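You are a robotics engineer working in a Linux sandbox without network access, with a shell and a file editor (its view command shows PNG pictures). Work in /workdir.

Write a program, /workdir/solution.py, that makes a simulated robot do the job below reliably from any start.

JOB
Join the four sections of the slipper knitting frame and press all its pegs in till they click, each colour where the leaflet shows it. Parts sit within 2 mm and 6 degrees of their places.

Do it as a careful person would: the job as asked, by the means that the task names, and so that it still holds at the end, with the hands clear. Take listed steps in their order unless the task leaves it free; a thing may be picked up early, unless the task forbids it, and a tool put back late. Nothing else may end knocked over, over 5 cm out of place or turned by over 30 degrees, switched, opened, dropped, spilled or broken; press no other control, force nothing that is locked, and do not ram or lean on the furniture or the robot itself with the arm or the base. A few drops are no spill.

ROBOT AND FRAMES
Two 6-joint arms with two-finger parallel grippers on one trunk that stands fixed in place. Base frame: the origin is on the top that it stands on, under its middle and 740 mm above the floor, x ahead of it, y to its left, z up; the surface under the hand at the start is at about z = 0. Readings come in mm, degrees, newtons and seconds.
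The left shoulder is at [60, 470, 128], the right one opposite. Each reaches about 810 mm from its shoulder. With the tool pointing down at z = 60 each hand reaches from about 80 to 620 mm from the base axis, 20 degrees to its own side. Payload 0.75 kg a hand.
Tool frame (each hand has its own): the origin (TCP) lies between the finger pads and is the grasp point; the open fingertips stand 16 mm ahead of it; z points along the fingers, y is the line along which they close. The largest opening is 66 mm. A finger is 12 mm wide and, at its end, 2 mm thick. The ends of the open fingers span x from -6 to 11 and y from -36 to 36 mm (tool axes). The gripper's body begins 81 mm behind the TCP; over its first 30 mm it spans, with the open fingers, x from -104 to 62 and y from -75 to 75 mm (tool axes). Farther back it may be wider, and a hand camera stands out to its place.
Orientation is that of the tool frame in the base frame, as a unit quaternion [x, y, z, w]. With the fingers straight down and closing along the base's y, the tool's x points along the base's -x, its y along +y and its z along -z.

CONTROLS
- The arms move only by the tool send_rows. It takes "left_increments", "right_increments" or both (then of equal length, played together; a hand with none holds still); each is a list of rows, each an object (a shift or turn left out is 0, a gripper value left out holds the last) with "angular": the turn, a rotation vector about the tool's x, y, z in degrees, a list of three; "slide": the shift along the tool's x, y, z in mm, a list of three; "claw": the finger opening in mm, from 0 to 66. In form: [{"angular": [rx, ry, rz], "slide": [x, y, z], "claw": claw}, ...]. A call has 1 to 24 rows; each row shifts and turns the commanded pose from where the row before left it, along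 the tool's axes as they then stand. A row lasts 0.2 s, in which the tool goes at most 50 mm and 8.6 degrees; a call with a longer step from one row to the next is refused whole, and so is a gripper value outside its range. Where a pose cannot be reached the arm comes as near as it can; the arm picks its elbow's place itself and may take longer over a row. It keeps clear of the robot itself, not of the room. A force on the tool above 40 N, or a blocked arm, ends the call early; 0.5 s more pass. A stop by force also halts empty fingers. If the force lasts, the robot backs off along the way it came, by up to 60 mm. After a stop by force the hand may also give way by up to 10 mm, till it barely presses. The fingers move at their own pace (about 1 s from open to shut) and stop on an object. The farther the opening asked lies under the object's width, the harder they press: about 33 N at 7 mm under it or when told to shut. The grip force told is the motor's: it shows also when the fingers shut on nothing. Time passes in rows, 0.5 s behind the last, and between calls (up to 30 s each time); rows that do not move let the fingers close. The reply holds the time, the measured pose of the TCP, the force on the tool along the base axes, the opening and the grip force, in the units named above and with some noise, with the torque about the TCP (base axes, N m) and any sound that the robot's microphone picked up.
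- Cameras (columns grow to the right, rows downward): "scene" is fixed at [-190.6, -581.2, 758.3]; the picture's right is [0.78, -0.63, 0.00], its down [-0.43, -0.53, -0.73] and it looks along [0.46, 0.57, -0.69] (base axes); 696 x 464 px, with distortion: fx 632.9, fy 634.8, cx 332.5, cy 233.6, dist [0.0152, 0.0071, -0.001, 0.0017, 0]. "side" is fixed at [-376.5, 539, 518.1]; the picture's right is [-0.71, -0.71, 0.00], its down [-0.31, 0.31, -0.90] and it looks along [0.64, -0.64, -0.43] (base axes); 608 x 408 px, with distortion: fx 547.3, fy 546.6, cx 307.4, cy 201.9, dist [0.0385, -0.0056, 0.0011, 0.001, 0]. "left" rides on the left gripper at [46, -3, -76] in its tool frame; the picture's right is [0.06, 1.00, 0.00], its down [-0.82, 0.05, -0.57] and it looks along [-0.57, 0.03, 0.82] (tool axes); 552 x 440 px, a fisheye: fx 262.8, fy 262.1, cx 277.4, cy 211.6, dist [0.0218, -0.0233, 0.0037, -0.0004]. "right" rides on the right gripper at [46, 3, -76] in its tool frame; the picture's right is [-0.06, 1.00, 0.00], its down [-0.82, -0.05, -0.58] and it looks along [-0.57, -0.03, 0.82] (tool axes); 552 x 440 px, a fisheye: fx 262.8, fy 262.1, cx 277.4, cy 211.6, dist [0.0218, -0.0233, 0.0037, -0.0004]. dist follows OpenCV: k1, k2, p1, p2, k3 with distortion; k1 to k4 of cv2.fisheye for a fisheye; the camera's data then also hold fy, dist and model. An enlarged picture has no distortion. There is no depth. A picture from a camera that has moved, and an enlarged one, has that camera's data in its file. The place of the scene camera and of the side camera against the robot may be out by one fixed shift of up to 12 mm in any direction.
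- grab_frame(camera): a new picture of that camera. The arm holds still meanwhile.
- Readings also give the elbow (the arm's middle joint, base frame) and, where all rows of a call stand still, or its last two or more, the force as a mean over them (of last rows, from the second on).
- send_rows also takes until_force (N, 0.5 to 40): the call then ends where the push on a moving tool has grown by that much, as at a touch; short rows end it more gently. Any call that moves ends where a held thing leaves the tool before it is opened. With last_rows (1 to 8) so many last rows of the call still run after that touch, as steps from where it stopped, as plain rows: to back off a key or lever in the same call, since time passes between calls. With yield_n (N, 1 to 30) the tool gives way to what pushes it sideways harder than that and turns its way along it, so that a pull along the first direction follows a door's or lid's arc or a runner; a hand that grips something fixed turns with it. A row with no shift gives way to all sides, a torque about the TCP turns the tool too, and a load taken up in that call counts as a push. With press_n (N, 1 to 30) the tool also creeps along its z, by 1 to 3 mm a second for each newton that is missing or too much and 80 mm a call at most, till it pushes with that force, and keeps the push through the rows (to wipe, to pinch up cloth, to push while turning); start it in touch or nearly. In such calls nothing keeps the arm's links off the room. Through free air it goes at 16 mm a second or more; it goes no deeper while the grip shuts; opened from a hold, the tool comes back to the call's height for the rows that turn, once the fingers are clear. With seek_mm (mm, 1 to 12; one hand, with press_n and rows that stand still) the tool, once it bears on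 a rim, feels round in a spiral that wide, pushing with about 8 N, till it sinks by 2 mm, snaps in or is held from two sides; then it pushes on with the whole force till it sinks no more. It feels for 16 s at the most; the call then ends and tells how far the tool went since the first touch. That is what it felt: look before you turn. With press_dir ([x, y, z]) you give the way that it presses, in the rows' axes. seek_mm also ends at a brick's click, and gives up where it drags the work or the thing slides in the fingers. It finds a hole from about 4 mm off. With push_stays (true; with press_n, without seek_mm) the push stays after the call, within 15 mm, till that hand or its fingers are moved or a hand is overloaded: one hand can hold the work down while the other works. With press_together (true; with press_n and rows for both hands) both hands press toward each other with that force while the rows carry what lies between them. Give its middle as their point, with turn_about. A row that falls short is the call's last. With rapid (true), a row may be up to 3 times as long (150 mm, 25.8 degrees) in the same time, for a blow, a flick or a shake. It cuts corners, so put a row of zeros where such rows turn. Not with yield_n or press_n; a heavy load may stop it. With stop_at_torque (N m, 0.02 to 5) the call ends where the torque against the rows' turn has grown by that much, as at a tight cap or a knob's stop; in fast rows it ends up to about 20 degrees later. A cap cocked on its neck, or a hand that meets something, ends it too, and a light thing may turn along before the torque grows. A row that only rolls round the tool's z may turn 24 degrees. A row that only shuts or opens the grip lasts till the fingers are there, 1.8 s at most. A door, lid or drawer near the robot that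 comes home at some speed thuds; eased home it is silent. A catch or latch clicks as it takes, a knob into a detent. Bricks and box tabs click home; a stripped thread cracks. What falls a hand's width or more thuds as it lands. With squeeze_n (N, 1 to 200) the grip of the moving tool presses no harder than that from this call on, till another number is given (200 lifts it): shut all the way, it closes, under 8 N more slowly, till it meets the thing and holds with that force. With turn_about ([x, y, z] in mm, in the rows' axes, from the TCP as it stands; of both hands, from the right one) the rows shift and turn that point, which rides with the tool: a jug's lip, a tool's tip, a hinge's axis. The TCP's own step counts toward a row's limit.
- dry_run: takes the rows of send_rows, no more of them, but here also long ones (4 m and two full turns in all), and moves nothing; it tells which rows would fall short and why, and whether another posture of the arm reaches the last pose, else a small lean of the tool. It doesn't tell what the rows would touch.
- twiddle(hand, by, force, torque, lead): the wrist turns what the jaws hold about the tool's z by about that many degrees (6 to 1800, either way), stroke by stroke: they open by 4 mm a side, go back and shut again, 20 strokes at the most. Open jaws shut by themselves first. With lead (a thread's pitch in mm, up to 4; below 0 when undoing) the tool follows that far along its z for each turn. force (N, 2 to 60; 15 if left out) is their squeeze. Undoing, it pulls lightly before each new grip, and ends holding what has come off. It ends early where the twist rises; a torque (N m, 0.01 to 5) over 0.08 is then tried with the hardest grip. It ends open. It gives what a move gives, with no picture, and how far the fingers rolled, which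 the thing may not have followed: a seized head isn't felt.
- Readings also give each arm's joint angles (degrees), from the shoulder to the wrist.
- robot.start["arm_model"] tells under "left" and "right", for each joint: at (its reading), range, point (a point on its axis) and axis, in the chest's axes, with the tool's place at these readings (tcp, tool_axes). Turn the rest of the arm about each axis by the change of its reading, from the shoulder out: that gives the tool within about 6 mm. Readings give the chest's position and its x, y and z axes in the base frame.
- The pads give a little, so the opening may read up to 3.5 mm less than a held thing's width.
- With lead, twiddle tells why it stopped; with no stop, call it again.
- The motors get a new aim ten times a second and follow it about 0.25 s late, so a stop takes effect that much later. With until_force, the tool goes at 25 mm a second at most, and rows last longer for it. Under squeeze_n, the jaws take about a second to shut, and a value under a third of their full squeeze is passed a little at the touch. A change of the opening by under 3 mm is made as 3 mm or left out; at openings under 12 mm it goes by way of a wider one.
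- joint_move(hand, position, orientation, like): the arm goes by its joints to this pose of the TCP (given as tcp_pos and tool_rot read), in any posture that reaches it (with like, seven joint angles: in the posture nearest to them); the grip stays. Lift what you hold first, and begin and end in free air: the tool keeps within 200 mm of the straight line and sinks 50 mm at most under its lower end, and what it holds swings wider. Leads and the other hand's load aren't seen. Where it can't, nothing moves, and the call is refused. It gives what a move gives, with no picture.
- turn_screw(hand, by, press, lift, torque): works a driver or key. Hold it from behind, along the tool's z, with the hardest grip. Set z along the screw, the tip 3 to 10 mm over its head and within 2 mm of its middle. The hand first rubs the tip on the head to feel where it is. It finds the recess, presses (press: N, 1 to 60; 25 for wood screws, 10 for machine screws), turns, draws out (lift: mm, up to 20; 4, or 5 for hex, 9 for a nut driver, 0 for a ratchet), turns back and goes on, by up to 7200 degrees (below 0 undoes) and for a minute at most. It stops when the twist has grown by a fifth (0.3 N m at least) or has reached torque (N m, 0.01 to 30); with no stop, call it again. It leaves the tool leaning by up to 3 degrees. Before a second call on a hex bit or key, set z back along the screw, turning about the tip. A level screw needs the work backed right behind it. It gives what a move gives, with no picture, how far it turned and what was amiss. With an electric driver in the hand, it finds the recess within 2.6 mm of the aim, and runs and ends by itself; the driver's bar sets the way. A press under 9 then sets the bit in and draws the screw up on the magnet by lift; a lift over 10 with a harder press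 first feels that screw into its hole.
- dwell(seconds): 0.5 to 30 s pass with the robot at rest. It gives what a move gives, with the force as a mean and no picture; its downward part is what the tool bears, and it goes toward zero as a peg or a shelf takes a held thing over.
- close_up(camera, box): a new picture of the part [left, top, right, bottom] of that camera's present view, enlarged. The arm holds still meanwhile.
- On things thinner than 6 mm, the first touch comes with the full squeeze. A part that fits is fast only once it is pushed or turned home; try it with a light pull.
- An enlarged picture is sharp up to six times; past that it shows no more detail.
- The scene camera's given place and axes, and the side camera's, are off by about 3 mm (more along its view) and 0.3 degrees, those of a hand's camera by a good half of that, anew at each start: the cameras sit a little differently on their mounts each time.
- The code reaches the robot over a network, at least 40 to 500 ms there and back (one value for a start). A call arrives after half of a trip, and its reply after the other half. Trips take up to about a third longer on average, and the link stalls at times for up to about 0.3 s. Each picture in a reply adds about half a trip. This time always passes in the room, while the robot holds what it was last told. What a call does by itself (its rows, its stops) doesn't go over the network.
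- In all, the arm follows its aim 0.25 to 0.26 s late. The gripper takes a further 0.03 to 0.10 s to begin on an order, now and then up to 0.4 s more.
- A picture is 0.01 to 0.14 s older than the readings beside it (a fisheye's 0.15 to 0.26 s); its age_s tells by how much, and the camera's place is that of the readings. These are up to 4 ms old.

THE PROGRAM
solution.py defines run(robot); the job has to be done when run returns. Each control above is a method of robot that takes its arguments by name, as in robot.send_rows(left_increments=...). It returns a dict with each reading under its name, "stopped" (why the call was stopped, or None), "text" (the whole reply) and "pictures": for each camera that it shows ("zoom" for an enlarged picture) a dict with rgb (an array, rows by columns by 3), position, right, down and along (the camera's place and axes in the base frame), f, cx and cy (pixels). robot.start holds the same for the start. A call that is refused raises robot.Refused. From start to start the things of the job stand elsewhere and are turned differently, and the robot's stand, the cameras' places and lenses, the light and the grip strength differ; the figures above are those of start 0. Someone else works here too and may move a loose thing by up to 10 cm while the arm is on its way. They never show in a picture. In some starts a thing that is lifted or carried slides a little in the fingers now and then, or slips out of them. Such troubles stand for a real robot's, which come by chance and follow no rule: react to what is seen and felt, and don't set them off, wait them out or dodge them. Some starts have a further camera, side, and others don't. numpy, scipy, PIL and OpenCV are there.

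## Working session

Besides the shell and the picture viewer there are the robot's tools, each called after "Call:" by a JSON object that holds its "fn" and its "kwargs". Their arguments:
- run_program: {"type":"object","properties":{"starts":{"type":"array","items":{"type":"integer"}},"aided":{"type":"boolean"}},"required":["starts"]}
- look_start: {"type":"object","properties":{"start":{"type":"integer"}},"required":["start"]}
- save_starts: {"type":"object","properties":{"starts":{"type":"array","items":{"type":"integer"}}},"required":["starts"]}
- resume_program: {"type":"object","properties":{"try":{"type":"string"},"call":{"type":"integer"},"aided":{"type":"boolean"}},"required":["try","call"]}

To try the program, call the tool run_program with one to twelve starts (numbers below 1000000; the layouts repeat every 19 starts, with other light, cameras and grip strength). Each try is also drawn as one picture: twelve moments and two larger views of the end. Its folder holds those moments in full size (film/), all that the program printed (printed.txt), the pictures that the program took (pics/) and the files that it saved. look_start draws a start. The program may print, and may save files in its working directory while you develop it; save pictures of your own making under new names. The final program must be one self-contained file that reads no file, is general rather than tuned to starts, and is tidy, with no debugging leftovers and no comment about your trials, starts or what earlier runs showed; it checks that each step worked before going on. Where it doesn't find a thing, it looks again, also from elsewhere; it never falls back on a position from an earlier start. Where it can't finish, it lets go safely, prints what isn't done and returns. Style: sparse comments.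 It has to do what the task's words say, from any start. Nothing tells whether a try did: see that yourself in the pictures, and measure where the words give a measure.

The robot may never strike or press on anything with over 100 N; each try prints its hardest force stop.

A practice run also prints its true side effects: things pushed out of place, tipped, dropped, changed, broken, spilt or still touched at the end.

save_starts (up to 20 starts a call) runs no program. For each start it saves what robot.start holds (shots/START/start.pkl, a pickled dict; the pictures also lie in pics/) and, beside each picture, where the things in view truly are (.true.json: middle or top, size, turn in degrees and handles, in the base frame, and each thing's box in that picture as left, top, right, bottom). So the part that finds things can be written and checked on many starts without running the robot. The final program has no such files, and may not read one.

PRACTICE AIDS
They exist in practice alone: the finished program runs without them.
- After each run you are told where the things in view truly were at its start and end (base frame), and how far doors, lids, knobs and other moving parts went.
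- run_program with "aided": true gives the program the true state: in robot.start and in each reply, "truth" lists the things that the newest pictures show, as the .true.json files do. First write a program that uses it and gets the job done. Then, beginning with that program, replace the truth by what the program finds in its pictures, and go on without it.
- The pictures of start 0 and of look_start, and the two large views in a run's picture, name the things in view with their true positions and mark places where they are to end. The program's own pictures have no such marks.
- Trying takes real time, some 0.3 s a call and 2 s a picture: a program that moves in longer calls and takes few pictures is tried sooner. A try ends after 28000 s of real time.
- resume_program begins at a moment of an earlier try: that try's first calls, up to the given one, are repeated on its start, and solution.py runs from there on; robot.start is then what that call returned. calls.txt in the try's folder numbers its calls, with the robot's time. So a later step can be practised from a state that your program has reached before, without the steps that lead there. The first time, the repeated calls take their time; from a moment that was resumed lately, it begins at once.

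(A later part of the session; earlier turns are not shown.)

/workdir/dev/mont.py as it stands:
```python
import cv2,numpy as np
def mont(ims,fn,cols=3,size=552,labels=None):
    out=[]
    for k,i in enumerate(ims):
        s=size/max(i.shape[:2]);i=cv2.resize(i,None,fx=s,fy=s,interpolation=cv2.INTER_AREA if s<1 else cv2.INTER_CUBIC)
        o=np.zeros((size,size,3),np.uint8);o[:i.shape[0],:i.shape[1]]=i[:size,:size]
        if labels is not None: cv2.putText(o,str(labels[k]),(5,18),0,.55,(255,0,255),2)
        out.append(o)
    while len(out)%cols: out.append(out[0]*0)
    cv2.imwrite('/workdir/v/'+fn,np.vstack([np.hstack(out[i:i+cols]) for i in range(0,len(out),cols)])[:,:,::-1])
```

```bash
cd /workdir && cat src/h_build.py
```

```text
# ---------------------------------------------------------------- the frame

# The leaflet's order: each section's seat against the lugged end, then (section, hole) and colour.
SEATS = [('lugged', np.eye(4)), ('straight', planar(-28.45, RING, 0, 0)),
         ('straight', planar(-28.45, -RING, 0, 0)), ('plain', planar(-56.9, 0, 0, 180))]
END_COLOURS = ['orange', 'white', 'white', 'orange']
PEGS = {**{(0, n): colour for n, colour in enumerate(END_COLOURS)},
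        **{(k, n): 'white' for k in (1, 2) for n in (0, 1)},
        **{(3, n): colour for n, colour in enumerate(END_COLOURS)}, (0, 4): 'yellow'}
STANDS_PROUD, SEEMS_HOME = 8.0, 4.5
FRAME_MIDDLE, FRAME_HALF = np.array([-16.5, 0, THICK]), np.array([87.5, 47])


def footprint(site, margin):
    return apply(site, at_height(box(*FRAME_HALF + margin), 0) + FRAME_MIDDLE)[:, :2]


def in_footprint(site, points, margin):
    return (np.abs((apply(inv(site), points) - FRAME_MIDDLE)[:, :2]) < FRAME_HALF + margin).all(1).any()


def levelled(M):
    return planar(*M[:3, 3], heading(M[:, 0]))


def fitting_holds(part):
    """Holds from which the part can go into the frame. A lying peg is taken at 45 degrees, so that
    a quarter turn of the hand stands it up."""
    if not part.is_peg:
        return list(holds(part))
    along = 26.8 if part.shape.length > 40 else 20.5
    return [(peg_hold(along, 180, -45, lean), 12.2, abs(lean) / 4) for lean in (0, -10, 10)]


class Site(Handler):
    """Chooses and clears a place for the frame, and brings parts to the arm that builds it."""

    def __init__(self, robot):
        super().__init__(robot)
        self.main, self.site, self.searches = None, None, 0

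    def choose_site(self):
        racks = np.vstack([at_height(along_polygon(box(a, b), 10)[0] + (x, y), 0) for x, y, a, b, _ in RACKS])
        solids = [part.solid() for part in self.loose() if part.kind != 'lugged']
        centre_line = (self.arms[0].shoulder[1] + self.arms[1].shoulder[1]) / 2
        options = []
        for arm, x, y, yaw in product(self.arms, (-58, -42, -26, -10), range(-225, 226, 10), (90, -90)):
            site = planar(x, y, MAT_TOP, yaw) @ shift(x=-FRAME_MIDDLE[0])
            reach = np.linalg.norm(footprint(site, -10) - arm.shoulder[:2], axis=1)
            if not in_footprint(site, racks, 12):
                cost = 6 * sum(in_footprint(site, solid, 18) for solid in solids)
                cost += 0.5 * max(0, reach.max() - 440) + 0.5 * max(0, 215 - reach.min())
                cost += 0.15 * max(0, 200 - abs(y - centre_line)) + 0.01 * abs(x + 42)
                options.append((cost, arm, site))
        cost, self.main, self.site = min(options, key=lambda option: option[0])
        log('site', self.main.side, self.site[:2, 3], heading(self.site[:, 0]), 'cost', cost)

    def free_spots(self, part, arm, near):
        """Poses on the mat where an arm could lay the part for the main arm, and their costs."""
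        x, y, yaw = grid(np.arange(-96, 97, 12), np.arange(-300, 301, 12), np.arange(0, 360, 30))
        level = flat_pose(part.shape, (0, 0), 0)
        level = shift(z=-apply(level, part.shape.solid)[:, 2].min()) @ level
        spots = pose(turn(2, yaw * DEG), np.c_[x, y, 0 * x + MAT_TOP]) @ level
        spots = spots[np.hypot(x - arm.shoulder[0], y - arm.shoulder[1]) < 590]
        relief = self.relief([part], [(footprint(self.site, 18), 60)])
        points = apply_all(spots, part.shape.solid[::11])
        free = ((relief.under(points, 10) <= MAT_TOP) & (np.abs(points[..., :2]) < MAT_HALF - 5).all(-1)).all(1)
        spots, points = spots[free], points[free]
        costs = 4 * (relief.under(points, 20) > MAT_TOP).any(1)
        costs = costs + 0.012 * np.linalg.norm(spots[:, :2, 3] - near[:2], axis=1)
        costs += np.min([reach_costs(self.main, relief, spots @ way[0])
                         for way in sorted(fitting_holds(part), key=lambda way: way[2])[:2 - part.is_peg]], 0)
        for user, easy in [(arm, 530), (self.main, 560)]:
            costs += np.maximum(0, np.linalg.norm((points.mean(1) - user.shoulder)[:, :2], axis=1) - easy) / 12
        best = np.argsort(costs)[:150]
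        return spots[best], costs[best]

    def moving_grasp(self, parts):
        """The easiest grasp, by either arm, that takes one of these parts to a free spot."""
        first = [self.best_grasp(arm, part, holds(part)) for part in parts for arm in self.arms]
        best = None
        for grasp in sorted(filter(None, first), key=lambda grasp: grasp.cost)[:3]:
            arm, part = grasp.arm, grasp.part
            if best is None or grasp.cost + 4 < best.cost:
                spots, costs = self.free_spots(part, arm, part.middle)
                grasp = len(spots) and self.best_grasp(arm, part, holds(part), spots, lambda tools: costs)
                best = min(filter(None, [best, grasp]), key=lambda grasp: grasp.cost, default=None)
        return best

    def shift_one(self, grasp):
        if grasp is None:
            raise Setback('there is no way to take the part')
        self.take(grasp)
        self.put(grasp.goal)
        grasp.part.failures = 0

    def clear_site(self, margin, but=None):
        for _ in range(12):
            parts = [p for p in self.loose() if p.kind != but and in_footprint(self.site, p.solid(), margin)]
            if not parts:
                return
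            self.shift_one(self.moving_grasp(parts))

    def fetch(self, kind, *goals):
        """Ends with a part of this kind in the main hand, held so that it can be fitted."""
        for attempt in range(4):
            if not self.loose(kind):
                self.searches += 1
                self.search_everywhere(kind, self.searches)
            if not self.loose(kind):
                raise Setback(f'no {kind} part is to be seen')
            direct = [self.best_grasp(self.main, part, fitting_holds(part), *goals) for part in self.loose(kind)]
            direct = min(filter(None, direct), default=None, key=lambda grasp: grasp.cost
                         + np.linalg.norm(grasp.origin - apply(self.site, FRAME_MIDDLE)) / 100)
            moving = None if direct and direct.cost < 10 + 5 * attempt else self.moving_grasp(self.loose(kind))
            if direct and (moving is None or direct.cost < moving.cost + 2):
                self.take(direct)
                return direct.goal
            self.shift_one(moving)
        raise Setback(f'no {kind} part could be brought within reach')

    def free_hands(self):
        """Lifts the hands, and lays down what they hold or looks for it if it has fallen."""
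        part, fell_at = self.load, None
        if part and part.grasp.arm.reading('opening') < 3:
            self.load, fell_at = None, part.grasp.arm.pose()[:3, 3]
        for arm in self.arms:
            if arm.pose()[2, 3] < 90:
                arm.move(shift(z=35) @ arm.pose(), step=10)
        if self.load:
            arm = part.grasp.arm
            spots, costs = self.free_spots(part, arm, part.grasp.origin)
            costs = costs.clip(0, 50) + reach_costs(arm, self.relief(), spots @ part.grasp.local)
            self.put(spots[costs.argmin()], look=False)
        elif part:
            self.seek(part.kind, fell_at)


class Builder(Site):
    def __init__(self, robot):
        super().__init__(robot)
        self.sections, self.pegs = [], {}

    # ------------------------------------------------------------ seeing the frame

    def home(self, hole):
        """The pose of a peg that is fully in this hole."""
        section = self.sections[hole[0]]
        return section.pose @ shift(*section.shape.holes[hole[1]], THICK - STEM)

    def move_frame(self, parts, by):
        for k, section in enumerate(self.sections):
            if section in parts:
                for part in [section] + [peg for hole, peg in self.pegs.items() if hole[0] == k]:
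                    part.pose = by @ part.pose
        self.site = planar(*self.sections[0].pose[:2, 3], MAT_TOP, heading(self.sections[0].pose[:, 0]))

    def see_frame(self, picture, each=(), guesses=()):
        """Fits the frame as a whole, then some sections on their own; says whether it was found."""
        picture = picture.behind([*self.pegs.values(), *filter(None, [self.load])])
        M = self.sections[0].pose
        whole, best = Joined(self.sections, self.sections, M), (M, 0)
        for guess in [M, *guesses] + [shift(x, y) @ M for r in (4, 9) for x, y in arc(r, 0, 300, 6)]:
            best = max(best, picture.fit(whole, levelled(guess), (5, 5, 2, 0.005, 0.005, 0.1),
                                         narrowing(picture, M[:3, 3], 3.5))[:2], key=lambda fit: fit[1])
            if best[1] > 0.75:
                break
        log('  frame', round(best[1], 2), offset(M, best[0]) / [1, 1, 1, DEG, DEG, DEG])
        if best[1] < 0.5:
            return False
        self.move_frame(self.sections, best[0] @ inv(M))
        for section in each:
            M, section.share, _ = picture.fit(Joined([section], self.sections, section.pose), section.pose,
                                              (0.5, 0.5, 0.05, 0.001, 0.001, 0.015),
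                                              narrowing(picture, M[:3, 3], 1.5))
            log('    ', section.kind, round(section.share, 2), offset(section.pose, M) / [1, 1, 1, DEG, DEG, DEG])
            if section.share > 0.6:
                self.move_frame([section], M @ inv(section.pose))
        for section in self.sections:
            mark(picture, section.kind, section.pose, best[1])
        return True

    def overlook(self, like=None):
        """A picture of the whole frame from above; finds the frame again if it has been moved."""
        for distance, half in [(185, 90), (330, 170), (185, 90)]:
            middle = apply(self.sections[0].pose, FRAME_MIDDLE)
            self.go_and_see(self.main, middle, distance, like)
            picture = self.main.picture(square(middle, half))
            guesses = [poses[0] @ planar(0, 0, 0, flip) @ inv(section.pose) @ self.sections[0].pose
                       for kind, poses in (section_candidates(picture, middle, half, BARE) if half > 100 else ())
                       for section in self.sections if section.kind == kind
                       for flip in ((0, 180) if kind == 'straight' else (0,))]
            if self.see_frame(picture, self.sections, guesses) and half < 100:
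                return picture
        raise Setback('the frame is not to be seen')

    def see_peg(self, picture, hole):
        """How far the peg in this hole stands above its seat, or None if it is not seen there."""
        peg, home, eye = self.pegs[hole], self.home(hole), picture.camera[:3, 3]
        picture = picture.behind([other for other in self.pegs.values()
                                  if np.linalg.norm(other.middle - eye) < np.linalg.norm(peg.middle - eye) - 3])
        leans = [(0, 0)] + arc(4 * DEG, 0, 300, 6) + arc(9 * DEG, 0, 315, 8)
        guesses = [home, shift(z=4) @ home] + [home @ pose(rotation([a, b, 0]), STANDS_PROUD * UP)
                                               for a, b in leans]
        M, share, _ = max((picture.fit(Standing(peg.shape), guess, (0.4, 0.4, 3, 0.03, 0.03, 0.01),
                                       narrowing(picture, home[:3, 3], 1.5)) for guess in guesses),
                          key=lambda fit: fit[1])
        mark(picture, peg.kind, M, share)
        log('  peg', hole, round(share, 2), offset(home, M) / [1, 1, 1, DEG, DEG, DEG])
        if share < 0.55 or colour_share(picture, peg.kind, M) < 0.4:
            return None
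        peg.pose = M
        return M[2, 3] - home[2, 3]

    # ------------------------------------------------------------ putting a held part in

    def measure(self, target, near):
        """Looks at the held part and the frame in one picture."""
        arm, part = self.main, self.load
        solid = apply(arm.pose() @ part.held, part.shape.solid)
        picture = arm.picture(np.vstack([around(solid, 5), square(target, 42)]))
        self.check_load(arm, picture)
        if not self.see_frame(picture, near):
            raise Setback('the frame is not where it had been')

    def hover(self, goal, key, gap):
        """Holds the part so that the shoulder would lower its key point on to the goal's."""
        arm, part = self.main, self.load
        velocity = arm.rates(apply(part.held, key))[0][:, 1]
        M = shift(*velocity * gap / velocity[2]) @ goal @ inv(part.held)
        if arm.margin(M) < -1 or self.relief().room(apply(M, GRIPPER_BODY), 2) < gap + 2:
            raise Setback(f'the {part.kind} part is held too far askew')
        arm.move(M, step=10)
        arm.settle(M, 2.0, 2)

    def line_up(self, goal, key, within):
        arm, part = self.main, self.load
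        point, target = apply(part.held, key), apply(goal, key)
        for k in range(10):
            miss = target - arm.landing(point, target[2])
            error = offset(arm.pose() @ part.held, goal)[3:] / DEG
            gap = apply(arm.pose(), point)[2] - target[2]
            log('  miss', miss[:2], error, round(gap, 1))
            if np.linalg.norm(miss) > 4 or np.hypot(*error[:2]) > 2.5 or not 1.2 < gap < 8:
                self.hover(goal, key, 4)
            elif np.linalg.norm(miss) + 0.5 * abs(error[2]) * (not part.is_peg) > within + 0.03 * k:
                arm.trim(point, miss, None if part.is_peg else error[2] * DEG)
            else:
                break

    def enter(self, seat, key, height, depth, near, within):
        """Starts the held part into the frame, whose top it touches at this height above its seat."""
        arm, part = self.main, self.load
        above = shift(z=height)
        M = shift(z=12) @ above @ seat() @ inv(part.held)
        body = np.vstack([finger_points(part.grasp.width), apply(part.held, part.shape.solid)])
        lift = max(0, 14 - self.relief().room(apply(M, body), 12))
        self.travel(arm, shift(z=lift) @ M)
        self.measure(apply(above @ seat(), key), near)
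        for attempt in range(6):
            self.hover(above @ seat(), key, 4.5)
            self.measure(apply(above @ seat(), key), near)
            dither = shift(*arc(0.35 * (attempt > 1), 0, 270, 4)[attempt % 4])
            self.line_up(dither @ above @ seat(), key, within)
            point, top = apply(part.held, key), apply(above @ seat(), key)
            arm.sink(point, apply(arm.pose(), point)[2] - top[2] + depth)
            self.measure(top, near)
            error = apply(part.pose, key) - apply(above @ seat(), key)
            log('  entered?', error, offset(seat(), part.pose)[3:] / DEG, arm.reading('contact_force'))
            if error[2] < -1.8 and np.linalg.norm(error[:2]) < 2:
                return
            arm.move(shift(z=7) @ arm.pose(), step=5, rest=0)
        raise Setback(f'the {part.kind} part would not go in')

    # ------------------------------------------------------------ sections

    def seat(self, k):
        """Where section k goes, given how those before it really lie."""
        lugged = levelled(self.sections[0].pose)
        if k == 3:
            a, b = (apply(straight.pose, [-HALF_STRAIGHT - 0.45, 0, 0]) for straight in self.sections[1:3])
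            return planar(*((a + b) / 2)[:2], lugged[2, 3], heading(a - b) + 90)
        swing = offset(lugged @ SEATS[1][1], self.sections[1].pose)[5] if k == 2 else 0
        pivot = shift(x=HALF_STRAIGHT - 3.5)
        return lugged @ SEATS[k][1] @ pivot @ planar(0, 0, 0, np.clip(swing / DEG, -1, 1)) @ inv(pivot)

    def lay_first(self):
        self.clear_site(18, but='lugged')
        self.fetch('lugged', self.site[None])
        part = self.load
        self.put(self.site)
        part.fitted = True
        self.sections.append(part)
        self.move_frame([], np.eye(4))

    def fetch_straight(self, seat):
        """Takes a straight either way round, but so that the camera will be over the lugged end."""
        goal = self.fetch('straight', seat @ pose(turn(2, np.array([0, np.pi])), np.zeros(3)),
                          lambda tools: np.where(tools[:, :3, 0] @ seat[:3, 0] > 0, 0, np.inf))
        part, flip = self.load, inv(seat) @ goal
        part.held, part.grasp.local = part.held @ flip, flip @ part.grasp.local

    def join(self, k):
        kind, arm = SEATS[k][0], self.main
        self.clear_site(10)
        if kind == 'straight':
            self.fetch_straight(self.seat(k))
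        else:
            self.fetch(kind, self.seat(k)[None])
        part, key = self.load, np.array([HALF_STRAIGHT - 3.5 if kind == 'straight' else -3.5, 0, 0])
        self.enter(lambda: self.seat(k), key, THICK, 3.2, self.sections[1:] if k == 3 else (), 0.45)
        arm.move(self.seat(k) @ inv(part.held), step=3)
        for newtons in (7, 7, 7):
            arm.lean_on(apply(part.held, key), newtons)
            self.measure(apply(self.seat(k), key), ())
            proud = (apply(part.pose, key) - apply(self.seat(k), key))[2]
            log('  seated', offset(self.seat(k), part.pose) / [1, 1, 1, DEG, DEG, DEG], arm.reading('contact_force'))
            if proud < 2:
                break
        else:
            raise Setback(f'the {kind} section has stuck in its joint')
        arm.follow([arm.pose()])
        seen = part.pose
        self.let_go(26 * UP)
        part.pose, part.fitted = levelled(shift(z=self.seat(k)[2, 3] - seen[2, 3]) @ seen), True
        self.sections.append(part)

    def check_joints(self):
        """Looks the sections over; those from the first that is out of its seat on count as loose."""
        self.overlook()
        log('  joined', [offset(self.sections[0].pose @ SEATS[n][1], s.pose) / [1, 1, 1, DEG, DEG, DEG] for n, s in enumerate(self.sections)][1:])
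        for k, section in enumerate(self.sections):
            error = offset(self.sections[0].pose @ SEATS[k][1], section.pose)
            if k and (section.share < 0.5 or np.linalg.norm(error[:3]) > 4 or abs(error[5]) > 5 * DEG):
                for part in self.sections[k:]:
                    part.fitted = False
                del self.sections[k:]
                raise Setback(f'the {section.kind} section is not in its seat')

    def add_section(self, k):
        while len(self.sections) <= k:
            if self.sections:
                self.join(len(self.sections))
            else:
                self.lay_first()
        self.check_joints()

    # ------------------------------------------------------------ pegs

    def stand_peg(self, hole):
        arm = self.main
        self.clear_site(4)
        self.fetch(PEGS[hole])
        part, relief, clicks = self.load, self.relief(), arm.clicks
        spins = pose(turn(2, np.arange(0, 360, 10) * DEG), np.zeros(3))
        poses = shift(z=5) @ levelled(self.home(hole)) @ spins @ inv(part.held)
        inward = unit((apply(self.site, FRAME_MIDDLE) - self.home(hole)[:3, 3])[:2])
        costs = reach_costs(arm, relief, poses) - 2.5 * unit(poses[:, :2, 2]) @ inward
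        costs += [crowding(relief, M, 26) + crowding(relief, M, 16) for M in poses]
        costs += 0.01 * np.abs(arm.joints_for(poses) - arm.joints()).max(1) / DEG
        log('  spin', costs.argmin() * 10, costs.min().round(1))
        if costs.min() == np.inf:
            raise Setback('the hole cannot be reached with this hold')
        spin = spins[costs.argmin()]
        self.enter(lambda: levelled(self.home(hole)) @ spin, np.zeros(3), STEM, 5.5,
                   [self.sections[hole[0]]], 0.6)
        if DEV.get('lean'):
            arm.lean_on(part.held[:3, 3], DEV['lean'])
            self.measure(self.home(hole)[:3, 3], ())
            log('  leaned', offset(self.home(hole), part.pose)[:3], offset(levelled(self.home(hole)) @ spin, part.pose)[3:] / DEG, arm.reading('contact_force'))
            arm.follow([arm.pose()])
        self.let_go(14 * UP - 22 * arm.pose()[:3, 2])
        part.pose, part.fitted, part.clicked = shift(z=STANDS_PROUD) @ self.home(hole), True, arm.clicks > clicks
        self.pegs[hole] = part

    def press_pose(self, point):
        R = pointing(*grid(np.arange(-180, 180, 15), [0]))
        poses = pose(R, point - R @ FINGERTIP)
        costs = reach_costs(self.main, self.relief(), poses)
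        costs += 0.02 * np.abs(self.main.joints_for(poses) - self.main.joints()).max(1) / DEG
        inward = unit((apply(self.site, FRAME_MIDDLE) - point)[:2])
        return poses[(costs - 1.5 * poses[:, :2, 0] @ inward).argmin()]

    def inspect_peg(self, hole):
        """Looks at a peg from straight above it, and gives its height over its seat."""
        arm, peg = self.main, self.pegs[hole]
        for like in (None, (heading(self.site[:, 0]), 25), (heading(self.site[:, 1]), -20)):
            if like is None:
                self.travel(arm, shift(z=25) @ self.press_pose(apply(peg.pose, peg.shape.length * UP)), claw=44)
                picture = arm.picture(np.vstack([around(peg.solid(), 8), square(self.home(hole)[:3, 3], 42)]))
                if not self.see_frame(picture, [self.sections[hole[0]]]):
                    raise Setback('the frame is not where it had been')
            proud = self.see_peg(self.overlook(like) if like else picture, hole)
            if proud is not None:
                return proud
        self.parts.remove(self.pegs.pop(hole))
        self.seek(peg.kind, peg.middle)
        raise Setback('the peg does not stand in its hole')

    def press(self, head, axis):
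        """Pushes down on a peg's head with the shut fingertips, ever harder, till a click is heard."""
        arm, clicks = self.main, self.main.clicks
        M = self.press_pose(head)
        if np.linalg.norm(offset(arm.pose(), shift(z=25) @ M) * [1, 1, 1, 40, 40, 40]) > 20:
            self.travel(arm, shift(z=25) @ M)
        arm.move(shift(z=4) @ M, claw=0)
        arm.settle(shift(z=4) @ M, 1.3, 3)
        try:
            arm.sink(FINGERTIP, arm.pose()[2, 3] - M[2, 3] + 1)
            for newtons in (10, 7, 6, 6, 5, 4, 4, 4):
                if arm.clicks == clicks:
                    arm.lean_on(FINGERTIP, newtons, DEV.get('gain', 0) * (axis - apply(arm.pose(), FINGERTIP))[:2])
                    log('  push', apply(arm.pose(), FINGERTIP) - np.r_[axis[:2], head[2]], arm.reading('contact_force'), arm.reply.get('heard'))
        except Stopped as stop:
            log('  stopped', stop)
        arm.follow([shift(z=dz) @ arm.pose() for dz in (0, 8, 16, 28)], rest=1)
        return arm.clicks > clicks

    def fit_peg(self, hole):
        if hole not in self.pegs:
            self.stand_peg(hole)
        peg = self.pegs[hole]
        proud = self.inspect_peg(hole)
        if proud > SEEMS_HOME or not peg.clicked:
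            head = apply(peg.pose, peg.shape.length * UP)
            upright = apply(self.home(hole), (peg.shape.length + min(proud, STANDS_PROUD)) * UP)
            peg.clicked |= self.press(upright + (head - upright) * [0.5, 0.5, 0], upright)
            if not peg.clicked and (proud > SEEMS_HOME or self.inspect_peg(hole) > SEEMS_HOME):
                raise Setback('the peg did not click')
        peg.pose, peg.clicked = self.home(hole), True

    def check_pegs(self):
        """Looks the pegs over from two sides, and sees to those that are not plainly home."""
        doubtful = list(self.pegs)
        for turned, tilt in [(90, 30), (-90, 30), (90, -20), (-90, -20)]:
            if doubtful:
                picture = self.overlook((heading(self.site[:, 0]) + turned, tilt))
                heights = {hole: self.see_peg(picture, hole) for hole in doubtful}
                doubtful = [hole for hole, proud in heights.items() if proud is None or proud > SEEMS_HOME]
        for hole in doubtful:
            self.fit_peg(hole)

    # ------------------------------------------------------------ the whole job

    def attempt(self, step, *args):
        """Tries a step several times; says whether it was done."""
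        for attempt in range(10):
            try:
                if attempt:
                    self.free_hands()
                    if self.sections:
                        self.overlook()
                log('STEP', step.__name__, args)
                step(*args)
                checkpoint(self)
                return True
            except (Setback, self.robot.Refused) as trouble:
                setback(trouble)
        return False

    def build(self):
        if not self.arms[1].sightings:
            for arm in self.arms:
                self.survey(arm)
            checkpoint(self)
        if not self.sections:
            log({kind: self.missing(kind) for kind in KIT})
            self.choose_site()
        for k in range(len(self.sections), 4):
            if not self.attempt(self.add_section, k):
                return
        for hole in PEGS:
            if hole not in self.pegs or not self.pegs[hole].clicked:
                self.attempt(self.fit_peg, hole)
        self.attempt(self.check_pegs)
        for arm in self.arms:
            self.park(arm)
        log('DONE')
```

```bash
cd /workdir && cat dev/hooks.py build.sh solution.py dev/sub.py dev/lg.sh dev/vw.py; ls dev runs ck; nproc; free -g; df -h /workdir
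```

```text
import pickle as _pickle, os as _os
np.set_printoptions(precision=2, suppress=True, linewidth=200)
DEV = {'calls': 0, 't': 0, 'kept': [], 'on': False, 'notes': []}
def log(*a):
    print(f"[{DEV['calls']} {DEV['t']:.0f}]", *a, flush=True, file=DEV.get('out'))
class Abort(Exception): pass
def setback(trouble):
    log('SETBACK', str(trouble)[:150]); DEV['setbacks'] = DEV.get('setbacks', 0) + 1
    if DEV['setbacks'] > DEV.get('most', 6) or DEV['t'] > DEV.get('until', 3000): raise Abort('too many setbacks')
def keep(arm, picture):
    picture.call = DEV['calls']
    DEV['kept'].append(dict(call=DEV['calls'], side=arm.side, joints=picture.joints, tool=picture.tool, camera=picture.camera,
        opening=arm.reading('opening'), data={k: v for k, v in picture.data.items() if k != 'rgb'}, marks=[]))
    picture.marks = DEV['kept'][-1]['marks']
def mark(picture, kind, M, share=0):
    if hasattr(picture, 'marks'): picture.marks.append((kind, inv(picture.camera) @ M, share))
def checkpoint(job, name=''):
    if not DEV['on']: return
    holders = [job] + list(job.arms); robot = job.robot
    for h in holders: h.robot = None
    _pickle.dump((job, DEV['calls'], robot.start), open(f"ck_{DEV['calls']:04d}.pkl", 'wb'))
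    for h in holders: h.robot = robot
    log('== checkpoint', name)
class Proxy:
    def __init__(s, robot, start=None):
        s._r = robot; s.start = start or robot.start; s.Refused = robot.Refused; s.calls = []
    def __getattr__(s, n):
        f = getattr(s._r, n)
        def g(**kw):
            r = f(**kw); DEV['calls'] += 1; DEV['t'] = r.get('t', DEV['t'])
            s.calls.append((DEV['calls'], n, kw, {k: v for k, v in r.items() if k != 'pictures'})); return r
        return g
def dev_run(robot, body, ck=None, call=None):
    import traceback, time
    DEV['on'] = True; DEV['out'] = open('log.txt', 'w'); job = None; start = None; t0 = time.time()
    if ck:
        job, DEV['calls'], start = _pickle.load(open(ck, 'rb'))
    if call: DEV['calls'] = call
    p = Proxy(robot, start)
    if job:
        for h in [job] + list(job.arms): h.robot = p
        if 'left_tcp_pos' in robot.start:
            for a in job.arms: a.reply = robot.start
    try: body(p, job)
    except Abort as e: print('ABORT', e)
    except Exception: print(traceback.format_exc())
    finally:
        _pickle.dump(dict(kept=DEV['kept'], calls=p.calls, notes=DEV['notes']), open('dev.pkl', 'wb')); print('real', round(time.time() - t0), 'calls', DEV['calls'], 't', DEV['t'])
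#!/bin/bash
cd /workdir; cat src/*.py dev/hooks.py > dev/sol.py; python -c "import sys; sys.path.insert(0,'dev'); import sol"
import sys; sys.path.insert(0,'/workdir/dev')
from ex import *
def body(robot,job):
    job=job or Builder(robot)
    fit=job.fit_peg
    def fit_peg(hole):
        n=list(PEGS).index(hole); DEV['lean']=[0,8][n%2]; DEV['gain']=[0,0.7][n//2%2]; log('variant',DEV['lean'],DEV['gain'])
        fit(hole)
    Builder.fit_peg_=Builder.fit_peg
    def patched(self,hole):
        n=list(PEGS).index(hole); DEV['lean']=[0,8][n%2]; DEV['gain']=[0,0.7][n//2%2]; log('variant',DEV['lean'],DEV['gain'])
        self.fit_peg_(hole)
    Builder.fit_peg=patched
    job.build()
def run(robot): dev_run(robot,body)
def sub(f,a,b,n=1):
    f='/workdir/src/'+f if not f.startswith(('/','src','dev')) else f
    s=open(f).read(); assert s.count(a)>=1,(f,a); assert n!=1 or s.count(a)==1,(f,a,s.count(a)); open(f,'w').write(s.replace(a,b))
def between(f,a,b,new):
    f='/workdir/src/'+f
    s=open(f).read(); assert s.count(a)==1,(f,a,s.count(a)); i=s.index(a); j=s.index(b,i+1) if b else len(s); open(f,'w').write(s[:i]+new+s[j:])
#!/bin/bash
# lg.sh run start from to [exclude regex]
grep -v "  mat " /workdir/runs/$(printf %03d $1)_start$2/log.txt | awk -F'[][ ]' -v a=$3 -v b=$4 '$2>=a && $2<=b' | sed 's/np.float64//g; s/array//g; s/  */ /g' | grep -v "${5:-XXXX}" | cut -c1-170
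from dv import *
# usage: vw.py rundir call [call...]  (a-b ranges)
d=sys.argv[1];D=devlog(d);sel=[]
for a in sys.argv[2:]:
    lo,hi=(a.split('-')*2)[:2];sel+=[k for k in D['kept'] if int(lo)<=k['call']<=int(hi)]
n=len(sel);cols=min(n,3 if n<=6 else 4 if n<=12 else 6);size={1:800,2:640,3:500,4:400,6:280}[cols]
mont([marked(getpic(d,k)) for k in sel],'a.png',cols,size,[f"{k['call']} "+' '.join(f'{m[2]:.2f}' for m in k['marks']) for k in sel])
ck:
src_016
src_before_job

dev:
__pycache__
a1.py
a2.py
ba.py
ba4.pkl
bb4.pkl
c1.py
c2.py
dv.py
ex.py
g1.py
g2.py
g3.pkl
g3.py
hooks.py
k1.pkl
k1.py
k2.py
lg.sh
lib0.py
m1.py
mont.py
s1.py
s2.py
sol.py
sub.py
t1.py
t10.py
t11.py
t12.py
t13.py
t14.py
t15.py
t16.py
t17.py
t18.py
t2.py
t3.py
t4.py
t5.py
t6.py
t7.py
t8.py
t9.py
vis0.py
vw.py

runs:
002_start16
003_start16
004_start16
005_start16
006_start16
007_start16
008_start16
010_start0
010_start8
011_start0
012_start0
012_start8
013_start0
014_start0
015_start0
016_start0
016_start8
017_start0
017_start1
017_start2
017_start8
2
               total        used        free      shared  buff/cache   available
Mem:               3           0           3           0           0           3
Swap:              0           0           0
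Filesystem      Size  Used Avail Use% Mounted on
/dev/vda        252G  2.9G   79G   4% /
```

```bash
cd /workdir && cp -r src ck/src_017 && cat dev/ex.py dev/dv.py dev/t17.py dev/t16.py; ls runs/017_start0 | head -40; grep -n "yellow" runs/017_start0/log.txt | tail -30 | cut -c1-200
```

```text
from sol import *
S=np.array([1,1,1,DEG,DEG,DEG])
def sounds(arm):
    t=arm.reply['text'];return [l for l in t.split('\n') if not l.startswith(('left_','right_','t:','chest','right j','left j'))]
def state(arm,tag,local=None,goal=None):
    F=arm.reply.get(arm.side+'_mean force',arm.reading('contact_force'))
    log(tag,'' if local is None else offset(goal,arm.pose()@local)/S,'F',np.array(F),'T',arm.reading('wrist_torque'),'open',arm.reading('opening'),sounds(arm))
import sys; sys.path.insert(0,'/workdir/dev')
from sol import *
import pickle,glob,json,os
from mont import mont
def rundir(run,start=None):
    if isinstance(run,str): return run
    return sorted(glob.glob(f'/workdir/runs/{run:03d}_start{start if start is not None else "*"}*'))[0]
def devlog(d):
    D=pickle.load(open(d+'/dev.pkl','rb'))
    fs=sorted([f for f in glob.glob(d+'/pics/*.png') if not os.path.basename(f).startswith('000_')],key=lambda f:int(os.path.basename(f).split('_')[0]))
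    for k,f in zip(D['kept'][::-1],fs[::-1]): k['file']=f
    return D
def getpic(d,k):
    f=k['file']
    p=Picture(dict(k['data'],rgb=cv2.imread(f)[:,:,::-1].copy()));p.camera=k['camera'];p.tool=k['tool'];p.joints=k['joints'];p.k=k
    return p
def draw(p,items,k=1.0,gamma=.7):
    im=cv2.resize((255*(p.rgb/255.)**gamma).astype(np.uint8),None,fx=k,fy=k,interpolation=cv2.INTER_CUBIC)
    for n,(shape,M) in enumerate(items):
        for u in p.outline(shape,M)[1]: cv2.circle(im,tuple(np.round(((u+.5)*k-.5)*8).astype(int)),6,[(255,0,0),(0,255,0),(0,128,255)][n%3],-1,cv2.LINE_AA,3)
    return im
def marked(p,k=1.0): return draw(p,[(SHAPES[kd],p.camera@M) for kd,M,s in p.k['marks']],k)
def lastck(d): return pickle.load(open(sorted(glob.glob(d+'/ck_*.pkl'))[-1],'rb'))
from dv import *
d=sys.argv[1];ck=sys.argv[2]
job,_,_=pickle.load(open(f'{d}/ck_{int(ck):04d}.pkl','rb'))
for p in job.parts: print(p.kind,p.middle,round(p.share,2),round(p.gap(),1),p.fitted)
from dv import *
import time
# survey again on recorded pictures
for d,ck in [('../runs/016_start8',94),('../runs/016_start0',96)]:
    D=devlog(d);job,_,_=pickle.load(open(f'{d}/ck_{ck:04d}.pkl','rb'));job.load=None
    old=job.parts;job.parts=[];t=time.time();n=0
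    for arm in job.arms:
        ks=[k for k in D['kept'] if k['call']<=ck and k['side']==arm.side and k['data'].get('model')!='fisheye']
        for k,spot in zip(ks,job.tiles(arm)):
            p=getpic(d,k);arm.place(p);arm.reply=dict(arm.reply,**{arm.side+'_opening':66});arm.mask_fingers(p);job.note(p,spot);n+=1
    print(n,time.time()-t,{kind: job.missing(kind) for kind in KIT})
    for p in job.parts:
        o=min(old,key=lambda o:np.linalg.norm(o.middle-p.middle));print(p.kind,p.middle,round(p.share,2),round(p.gap(),1),'|',o.kind,(o.middle-p.middle),round(o.share,2))
calls.txt
ck_0096.pkl
ck_0153.pkl
ck_0179.pkl
ck_0256.pkl
ck_0292.pkl
ck_0347.pkl
ck_0379.pkl
ck_0412.pkl
ck_0469.pkl
ck_0584.pkl
ck_0622.pkl
ck_0722.pkl
ck_0759.pkl
ck_0822.pkl
ck_0879.pkl
ck_0929.pkl
ck_0981.pkl
dev.pkl
film
film.png
log.txt
pics
printed.txt
solution.py
72:[96 194] {'lugged': 0, 'plain': 0, 'straight': 0, 'white': 0, 'orange': 0, 'yellow': 0}
832:[981 1731] take yellow [ 84.98 -77.38  12.49] right cost 37.9 26.2 0
833:[984 1739]   refit yellow [(np.float64(1.0), np.float64(-0.4), array([-2.21,  0.35,  1.14]))]
843:[996 1762] take yellow [ 82.77 -77.04  13.62] right cost 40.5 26.2 0
844:[999 1770]   refit yellow [(np.float64(1.0), np.float64(-0.3), array([0.33, 0.47, 0.08]))]
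```

```bash
cd /workdir/dev && bash lg.sh 17 0 981 1100 | head -60; python vw.py ../runs/017_start0 983-1002
```

```text
[981 1731] == checkpoint 
[981 1731] STEP patched ((0, 4),)
[981 1731] variant 0 0
[981 1731] take yellow [ 84.98 -77.38 12.49] right cost 37.9 26.2 0
[984 1739] refit yellow [((1.0), (-0.4), ([-2.21, 0.35, 1.14]))]
[992 1752] at grasp [0.95 0.92 8.54] [-4.2 -6.7 16.6]
[992 1752] SETBACK the fingers came down on something
[996 1762] frame 0.84 [-0.48 0.57 -0.76 -0.02 -0.41 -0.03]
[996 1762] lugged 0.96 [-0.11 0.03 0.01 -0.01 -0.01 1.57]
[996 1762] straight 0.93 [ 0.08 0.11 0. -0.01 0. -0.18]
[996 1762] straight 0.97 [ 0.05 -0.25 -0. -0.01 0. -0.02]
[996 1762] plain 0.99 [-0.11 0.04 0. 0. -0. 0.01]
[996 1762] STEP patched ((0, 4),)
[996 1762] variant 0 0
[996 1762] take yellow [ 82.77 -77.04 13.62] right cost 40.5 26.2 0
[999 1770] refit yellow [((1.0), (-0.3), ([0.33, 0.47, 0.08]))]
[1007 1783] at grasp [1.03 1.25 7.79] [-2.9 -3.7 10.7]
[1007 1783] SETBACK the fingers came down on something
```

View /workdir/v/a.png

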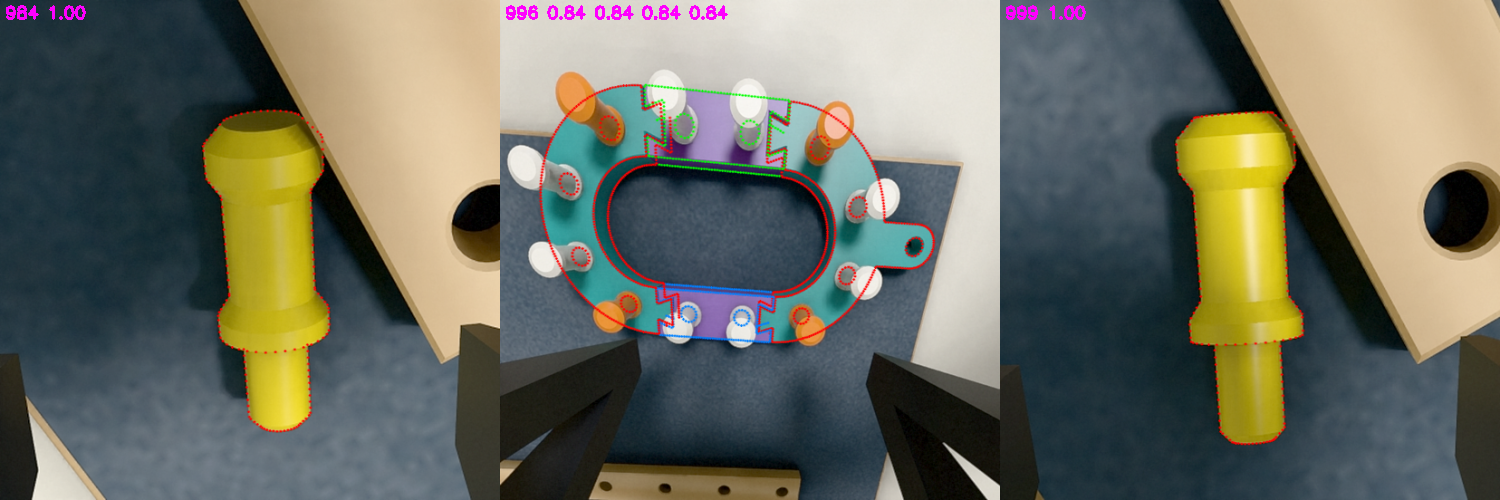

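```bash
cd /workdir && grep -h -B3 "  opening" runs/017_start*/log.txt | grep "opening" | awk '{print $4}' | sort -n | uniq -c | tr '\n' ';'; echo; grep -h "entered\|leaned" runs/017_start*/log.txt | sed 's/  */ /g' | cut -c1-120 | head -90
```

```text
      2 7.5;     23 7.6;     33 7.8;      1 8.4;      1 10.2;      4 21.0;      5 21.1;      2 21.2;      1 21.7;      1 22.1;      1 22.2;      1 22.3;      2 22.4;      2 22.5;      1 22.7;      1 23.2;      1 43.8;
[171 331] entered? [ 0.52 0.65 -3.4 ] [-1.59 -1.27 0.42] [ 0. -0.1 -1.2]
[225 428] entered? [-0.79 1.12 -0.85] [ 1.5 -0.94 -0.58] [-0.8 2.3 -0.1]
[236 442] entered? [-0.3 -0.01 -1.26] [-0.36 -0.47 -0.19] [ 0. -1. 0.5]
[248 458] entered? [-0.74 0.5 -2.62] [ 1.55 -1.49 -0.13] [-0.4 0.4 -0.5]
[284 511] entered? [ 0.01 0.63 -3.74] [-0.57 1.1 0.37] [ 0. -0.7 -0.6]
[329 588] entered? [ 0.22 0.8 -0.82] [-1.9 0.65 -0.16] [-1.8 -0.3 2.9]
[335 596] entered? [-0.16 -0.09 -3.32] [-0.61 -0.76 -0.88] [-2.3 -0.2 1.8]
[363 646] entered? [ 0.05 0.08 -3.05] [-2.75 0.5 0.03] [2.3 1.2 4. ]
[365 648] leaned [-0.49 -0.13 7.22] [-2.31 -0.13 0.14] [ 1.3 -1. 6. ]
[401 710] entered? [ 0.1 -0. -3.25] [1.57 0.09 0.53] [-0.6 -0.4 0.7]
[455 809] entered? [-0.03 -0.01 -3.08] [ 1.95 -0.08 1. ] [0.5 0.3 3.7]
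[457 811] leaned [-0.05 -0.02 6.73] [2. 0.23 0.95] [ 0.6 -1. 7.3]
[486 867] entered? [ 3.64 -0.76 -2.16] [ 0.78 -5.42 -0.21] [ 0.7 -0.1 2.1]
[492 875] entered? [ 3.48 -0.28 -2.23] [1.94 0.48 0.41] [-0.3 1.1 3.6]
[498 883] entered? [ 3.56 -0.38 -2.78] [0.94 0.43 0.32] [0.1 1.9 3.9]
[504 891] entered? [ 3.51 -0.41 -3.01] [1.75 0.15 0.27] [-1. 1. 7.8]
[511 900] entered? [ 3.55 -0.69 -3.16] [ 1.71 -0.01 0.7 ] [0. 3.8 5.7]
[517 908] entered? [ 3.59 -0.45 -3.46] [1.61 0.03 0.74] [0.3 1.3 4.9]
[558 978] entered? [0.73 0.91 1.41] [-4.34 -0.88 -0.42] [-2.1 7.6 21.3]
[566 988] entered? [ 2.1 1.79 -5.36] [ 2.75 -0.6 -1.63] [ 0.6 0.1 -1.8]
[573 997] entered? [1.24 1.28 3.13] [-0.49 -1.21 0.28] [-0.6 3.2 12.4]
[580 1006] entered? [-1.2 0.22 -5.4 ] [4.49 0.26 1.08] [ 0.7 -0.1 -2.1]
[608 1053] entered? [ 0.16 0.5 -3.69] [ 1.36 -1.88 -0.79] [-0.8 -0.8 4.4]
[610 1055] leaned [ 0.67 -0.04 6. ] [ 1.42 -1.41 -0.75] [-0.4 -0.6 8.9]
[643 1114] entered? [-0.15 1.08 -3.02] [-0.69 -1.7 1.61] [-0.4 2.6 3.9]
[703 1246] entered? [-1.51 -0.06 0.63] [-0.51 -1.94 0.21] [2.8 0.9 7.4]
[710 1255] entered? [-0.06 -0.19 -2.77] [-0.72 -0.26 -1.13] [ 1.4 -0.2 3. ]
[746 1321] entered? [-0.06 0.73 -2.99] [-0.77 -0.09 1.04] [-1.2 1.7 3.8]
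[748 1323] leaned [0.6 0.47 6.07] [-0.73 -0.63 0.98] [ 0. -0.2 8.6]
[803 1420] entered? [0.13 2.19 0.48] [ 0.04 -2.02 -0.48] [-0.1 -0.1 6.2]
[809 1428] entered? [-0.39 0.02 -2.29] [ 0.67 -0.05 -0.07] [-1.1 2.6 1.3]
[864 1529] entered? [-0.11 0.18 -2.34] [ 0.79 -1.24 -0.15] [-0.2 2.2 3.7]
[866 1531] leaned [-0.37 -0.16 6.86] [ 0.92 -1.47 -0.31] [0.1 0.2 8.5]
[917 1620] entered? [-0.66 -0.06 -2.52] [-0.6 -1.22 -0.38] [-2.5 2.9 1. ]
[966 1705] entered? [ 0.34 0.03 -2.2 ] [-0.1 -0.39 1.09] [0.1 1.6 4.7]
[968 1707] leaned [-0.46 0.38 7.01] [ 0.06 -0.93 2.15] [-0.8 1.8 8.8]
[155 316] entered? [-0.74 0.27 -3.3 ] [ 1.1 -0.91 0.71] [-0.6 -0.1 0. ]
[213 417] entered? [ 0.67 -1.56 0.07] [ 0.36 0.06 -0.07] [-0.2 1.2 1.4]
[219 424] entered? [-0.72 1.06 -0.61] [ 1. -0.88 -0.36] [-1.2 1.6 -0.1]
[229 437] entered? [-0.29 0.72 -1.53] [ 1.07 -1.53 -0.34] [-0.4 0.4 0.3]
[241 454] entered? [ 0.31 -0.15 -2.84] [ 0.11 -1.1 -0.24] [-0.2 0.1 1. ]
[276 509] entered? [-0.08 0.79 -1.05] [0.32 1.2 0.49] [-1.7 3.4 -0.6]
[287 524] entered? [ 0.23 0.28 -0.99] [-0.01 1.64 -0.05] [-0.8 0.3 0.5]
[294 533] entered? [-0.71 0.81 -1.03] [-0.77 0.89 -0.13] [ 0.7 -3.3 0.8]
[302 543] entered? [-0.26 0.83 -1.85] [-0.46 1.26 0.55] [-1.3 3.3 -0.6]
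[332 593] entered? [ 0.17 -0.11 -2.26] [-1.06 -0.94 -0.42] [-1. -0.1 3.4]
[369 661] entered? [-0.29 -0.3 -3.79] [-1.61 -0.74 -0.55] [ 1.3 -0.8 0.5]
[371 663] leaned [-0.22 0.34 6.5 ] [-1.61 -0.72 -0.66] [-0.1 -0.7 6.8]
[403 718] entered? [-0.4 -0.34 -1.68] [1.98 0.2 0.34] [-0.5 -2. -0.5]
[414 734] entered? [1.37 3.13 1.06] [ 2.61 -0.66 -0.42] [0.7 1.6 8.2]
[420 742] entered? [-0.28 -0.25 -3.98] [1.98 0.22 0.19] [-0.8 0.4 4.3]
[472 837] entered? [-0.76 0.65 -0.58] [ 3.33 1.45 -0.45] [-0.2 0. 1.8]
[480 848] entered? [ 0.2 -2.35 0.18] [ 0.67 -0.26 2.05] [-0.5 1.5 8.6]
[486 856] entered? [ 0.04 -0.64 -4.41] [ 2.07 0.86 -2.02] [ 1.4 -1.6 2.8]
[488 858] leaned [-0.68 0.09 6.56] [ 1.84 1.03 -1.84] [ 0.3 -4. 6.3]
[522 915] entered? [ 0.15 0.14 -3.24] [ 1.73 -1.1 0.38] [ 0. -1.6 1.9]
[569 996] entered? [ 0.34 0.32 -2.73] [ 0.22 -0.28 -0.28] [-0.7 -1.2 2.7]
[571 998] leaned [-0.25 -0.19 6.49] [ 0.13 -0.46 -0.27] [1.3 1.4 7.4]
[620 1086] entered? [ 0.16 0. -1.85] [-0.52 -1.04 -0.04] [-1.6 0.4 2.4]
[672 1185] entered? [-0.33 1.06 -1.52] [-0.99 -1.4 0.99] [-3.4 2.9 0.7]
[678 1192] entered? [-0.26 1. -1. ] [-0.85 0.23 0.43] [-0.1 -0.2 2.4]
[686 1204] entered? [0.39 1.89 0.85] [ 0.81 -0.01 2.39] [-0.8 2.1 4.5]
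[691 1210] entered? [-0.43 0.9 -1.85] [-1.24 -1.33 0.34] [-0.2 1.9 2.2]
[693 1212] leaned [0.72 0.6 8.36] [-1.15 -1.56 0.32] [ 1.5 -0.6 10.3]
[744 1307] entered? [ 0.31 -0.81 -1.01] [ 0.16 -0.52 -0.25] [ 0.8 -0.3 2.6]
[750 1315] entered? [-0.44 -0.45 -1. ] [ 1.38 -0.45 0.16] [-1.1 2.6 1. ]
[757 1324] entered? [-0.03 -0.83 -1.18] [0.2 0.09 1.18] [ 0.2 -1.7 2.7]
[762 1330] entered? [-0.12 -0.13 -1.38] [ 0.81 -1.59 1.08] [ 0.3 -1.9 2.5]
[767 1336] entered? [-0.63 -0.91 -1.52] [ 1.05 -0.77 1.45] [0.5 2.1 1.9]
[775 1346] entered? [-0.01 -0.68 -1.52] [ 0.62 -0.93 1.44] [0. 2.1 2.9]
[805 1399] entered? [-0.23 0.02 -1.7 ] [ 0.7 -0.78 0.39] [-1.4 -2.6 6. ]
[811 1406] entered? [-0.27 -0.41 -2.05] [0.55 0.8 1.43] [-0.9 -1. 5.9]
[871 1516] entered? [-0. 0.08 -1.58] [ 0.78 -0.53 0.21] [-0.1 2.1 1.4]
[878 1525] entered? [-0.03 0.11 -1.05] [ 0.71 -0.51 0.27] [ 0.2 0.5 -0.3]
[886 1536] entered? [-0.23 0.02 -0.89] [ 0.84 -1.22 1.4 ] [-1.3 3.2 0.6]
[892 1543] entered? [ 0.07 0.03 -1.91] [ 0.41 -1.29 0.17] [0.5 0.2 1.9]
[894 1545] leaned [0.04 0.34 8.24] [-0.01 -1.47 0.09] [0.5 1. 8.3]
[945 1650] entered? [ 0.17 0.28 -2.29] [-0.35 -0.43 0.01] [ 2.1 -1.3 3.9]
[999 1754] entered? [-0.19 -0.17 -2.44] [-0.5 -0.43 0.31] [-1.3 2.1 1.6]
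[1001 1756] leaned [ 0.42 -0.03 7.48] [-0.43 -0.22 0.31] [-0.7 0.5 7.1]
[1059 1865] entered? [-1.2 -0.2 -4.11] [-3.56 -1.04 -1.15] [0.3 0.3 4.5]
[276 510] entered? [-0.3 0.59 -2.94] [ 0.7 -1.31 0.53] [-0.9 0.7 -0.7]
[325 586] entered? [-0.11 0.36 -1.51] [ 1.13 -0.95 0.36] [ 0.7 -2. 0.3]
[334 597] entered? [-0.22 0.83 -0.88] [ 1.65 -2.16 -0.19] [ 0.3 1.7 -0.9]
[341 604] entered? [-0.08 0.56 -3.36] [ 0.1 -0.59 0.6 ] [-0.8 0.4 0. ]
[369 643] entered? [ 0.4 -1.57 0.24] [0.8 1.08 0.29] [ 0.5 -0.6 3.8]
[378 653] entered? [-0.05 -0.42 0.02] [0.62 0.38 0.12] [-0.1 0.8 0.8]
[384 659] entered? [-0.13 0.11 -0.8 ] [-0.72 0.98 0.58] [ 0. 0.9 -0.9]
[390 666] entered? [-0.32 0.51 -1.44] [-0.4 0.53 0.49] [ 0.2 0.2 -1. ]
[397 673] entered? [ 0.36 0.81 -2.59] [-1. 1.23 0.59] [-0.6 1.5 -1. ]
```

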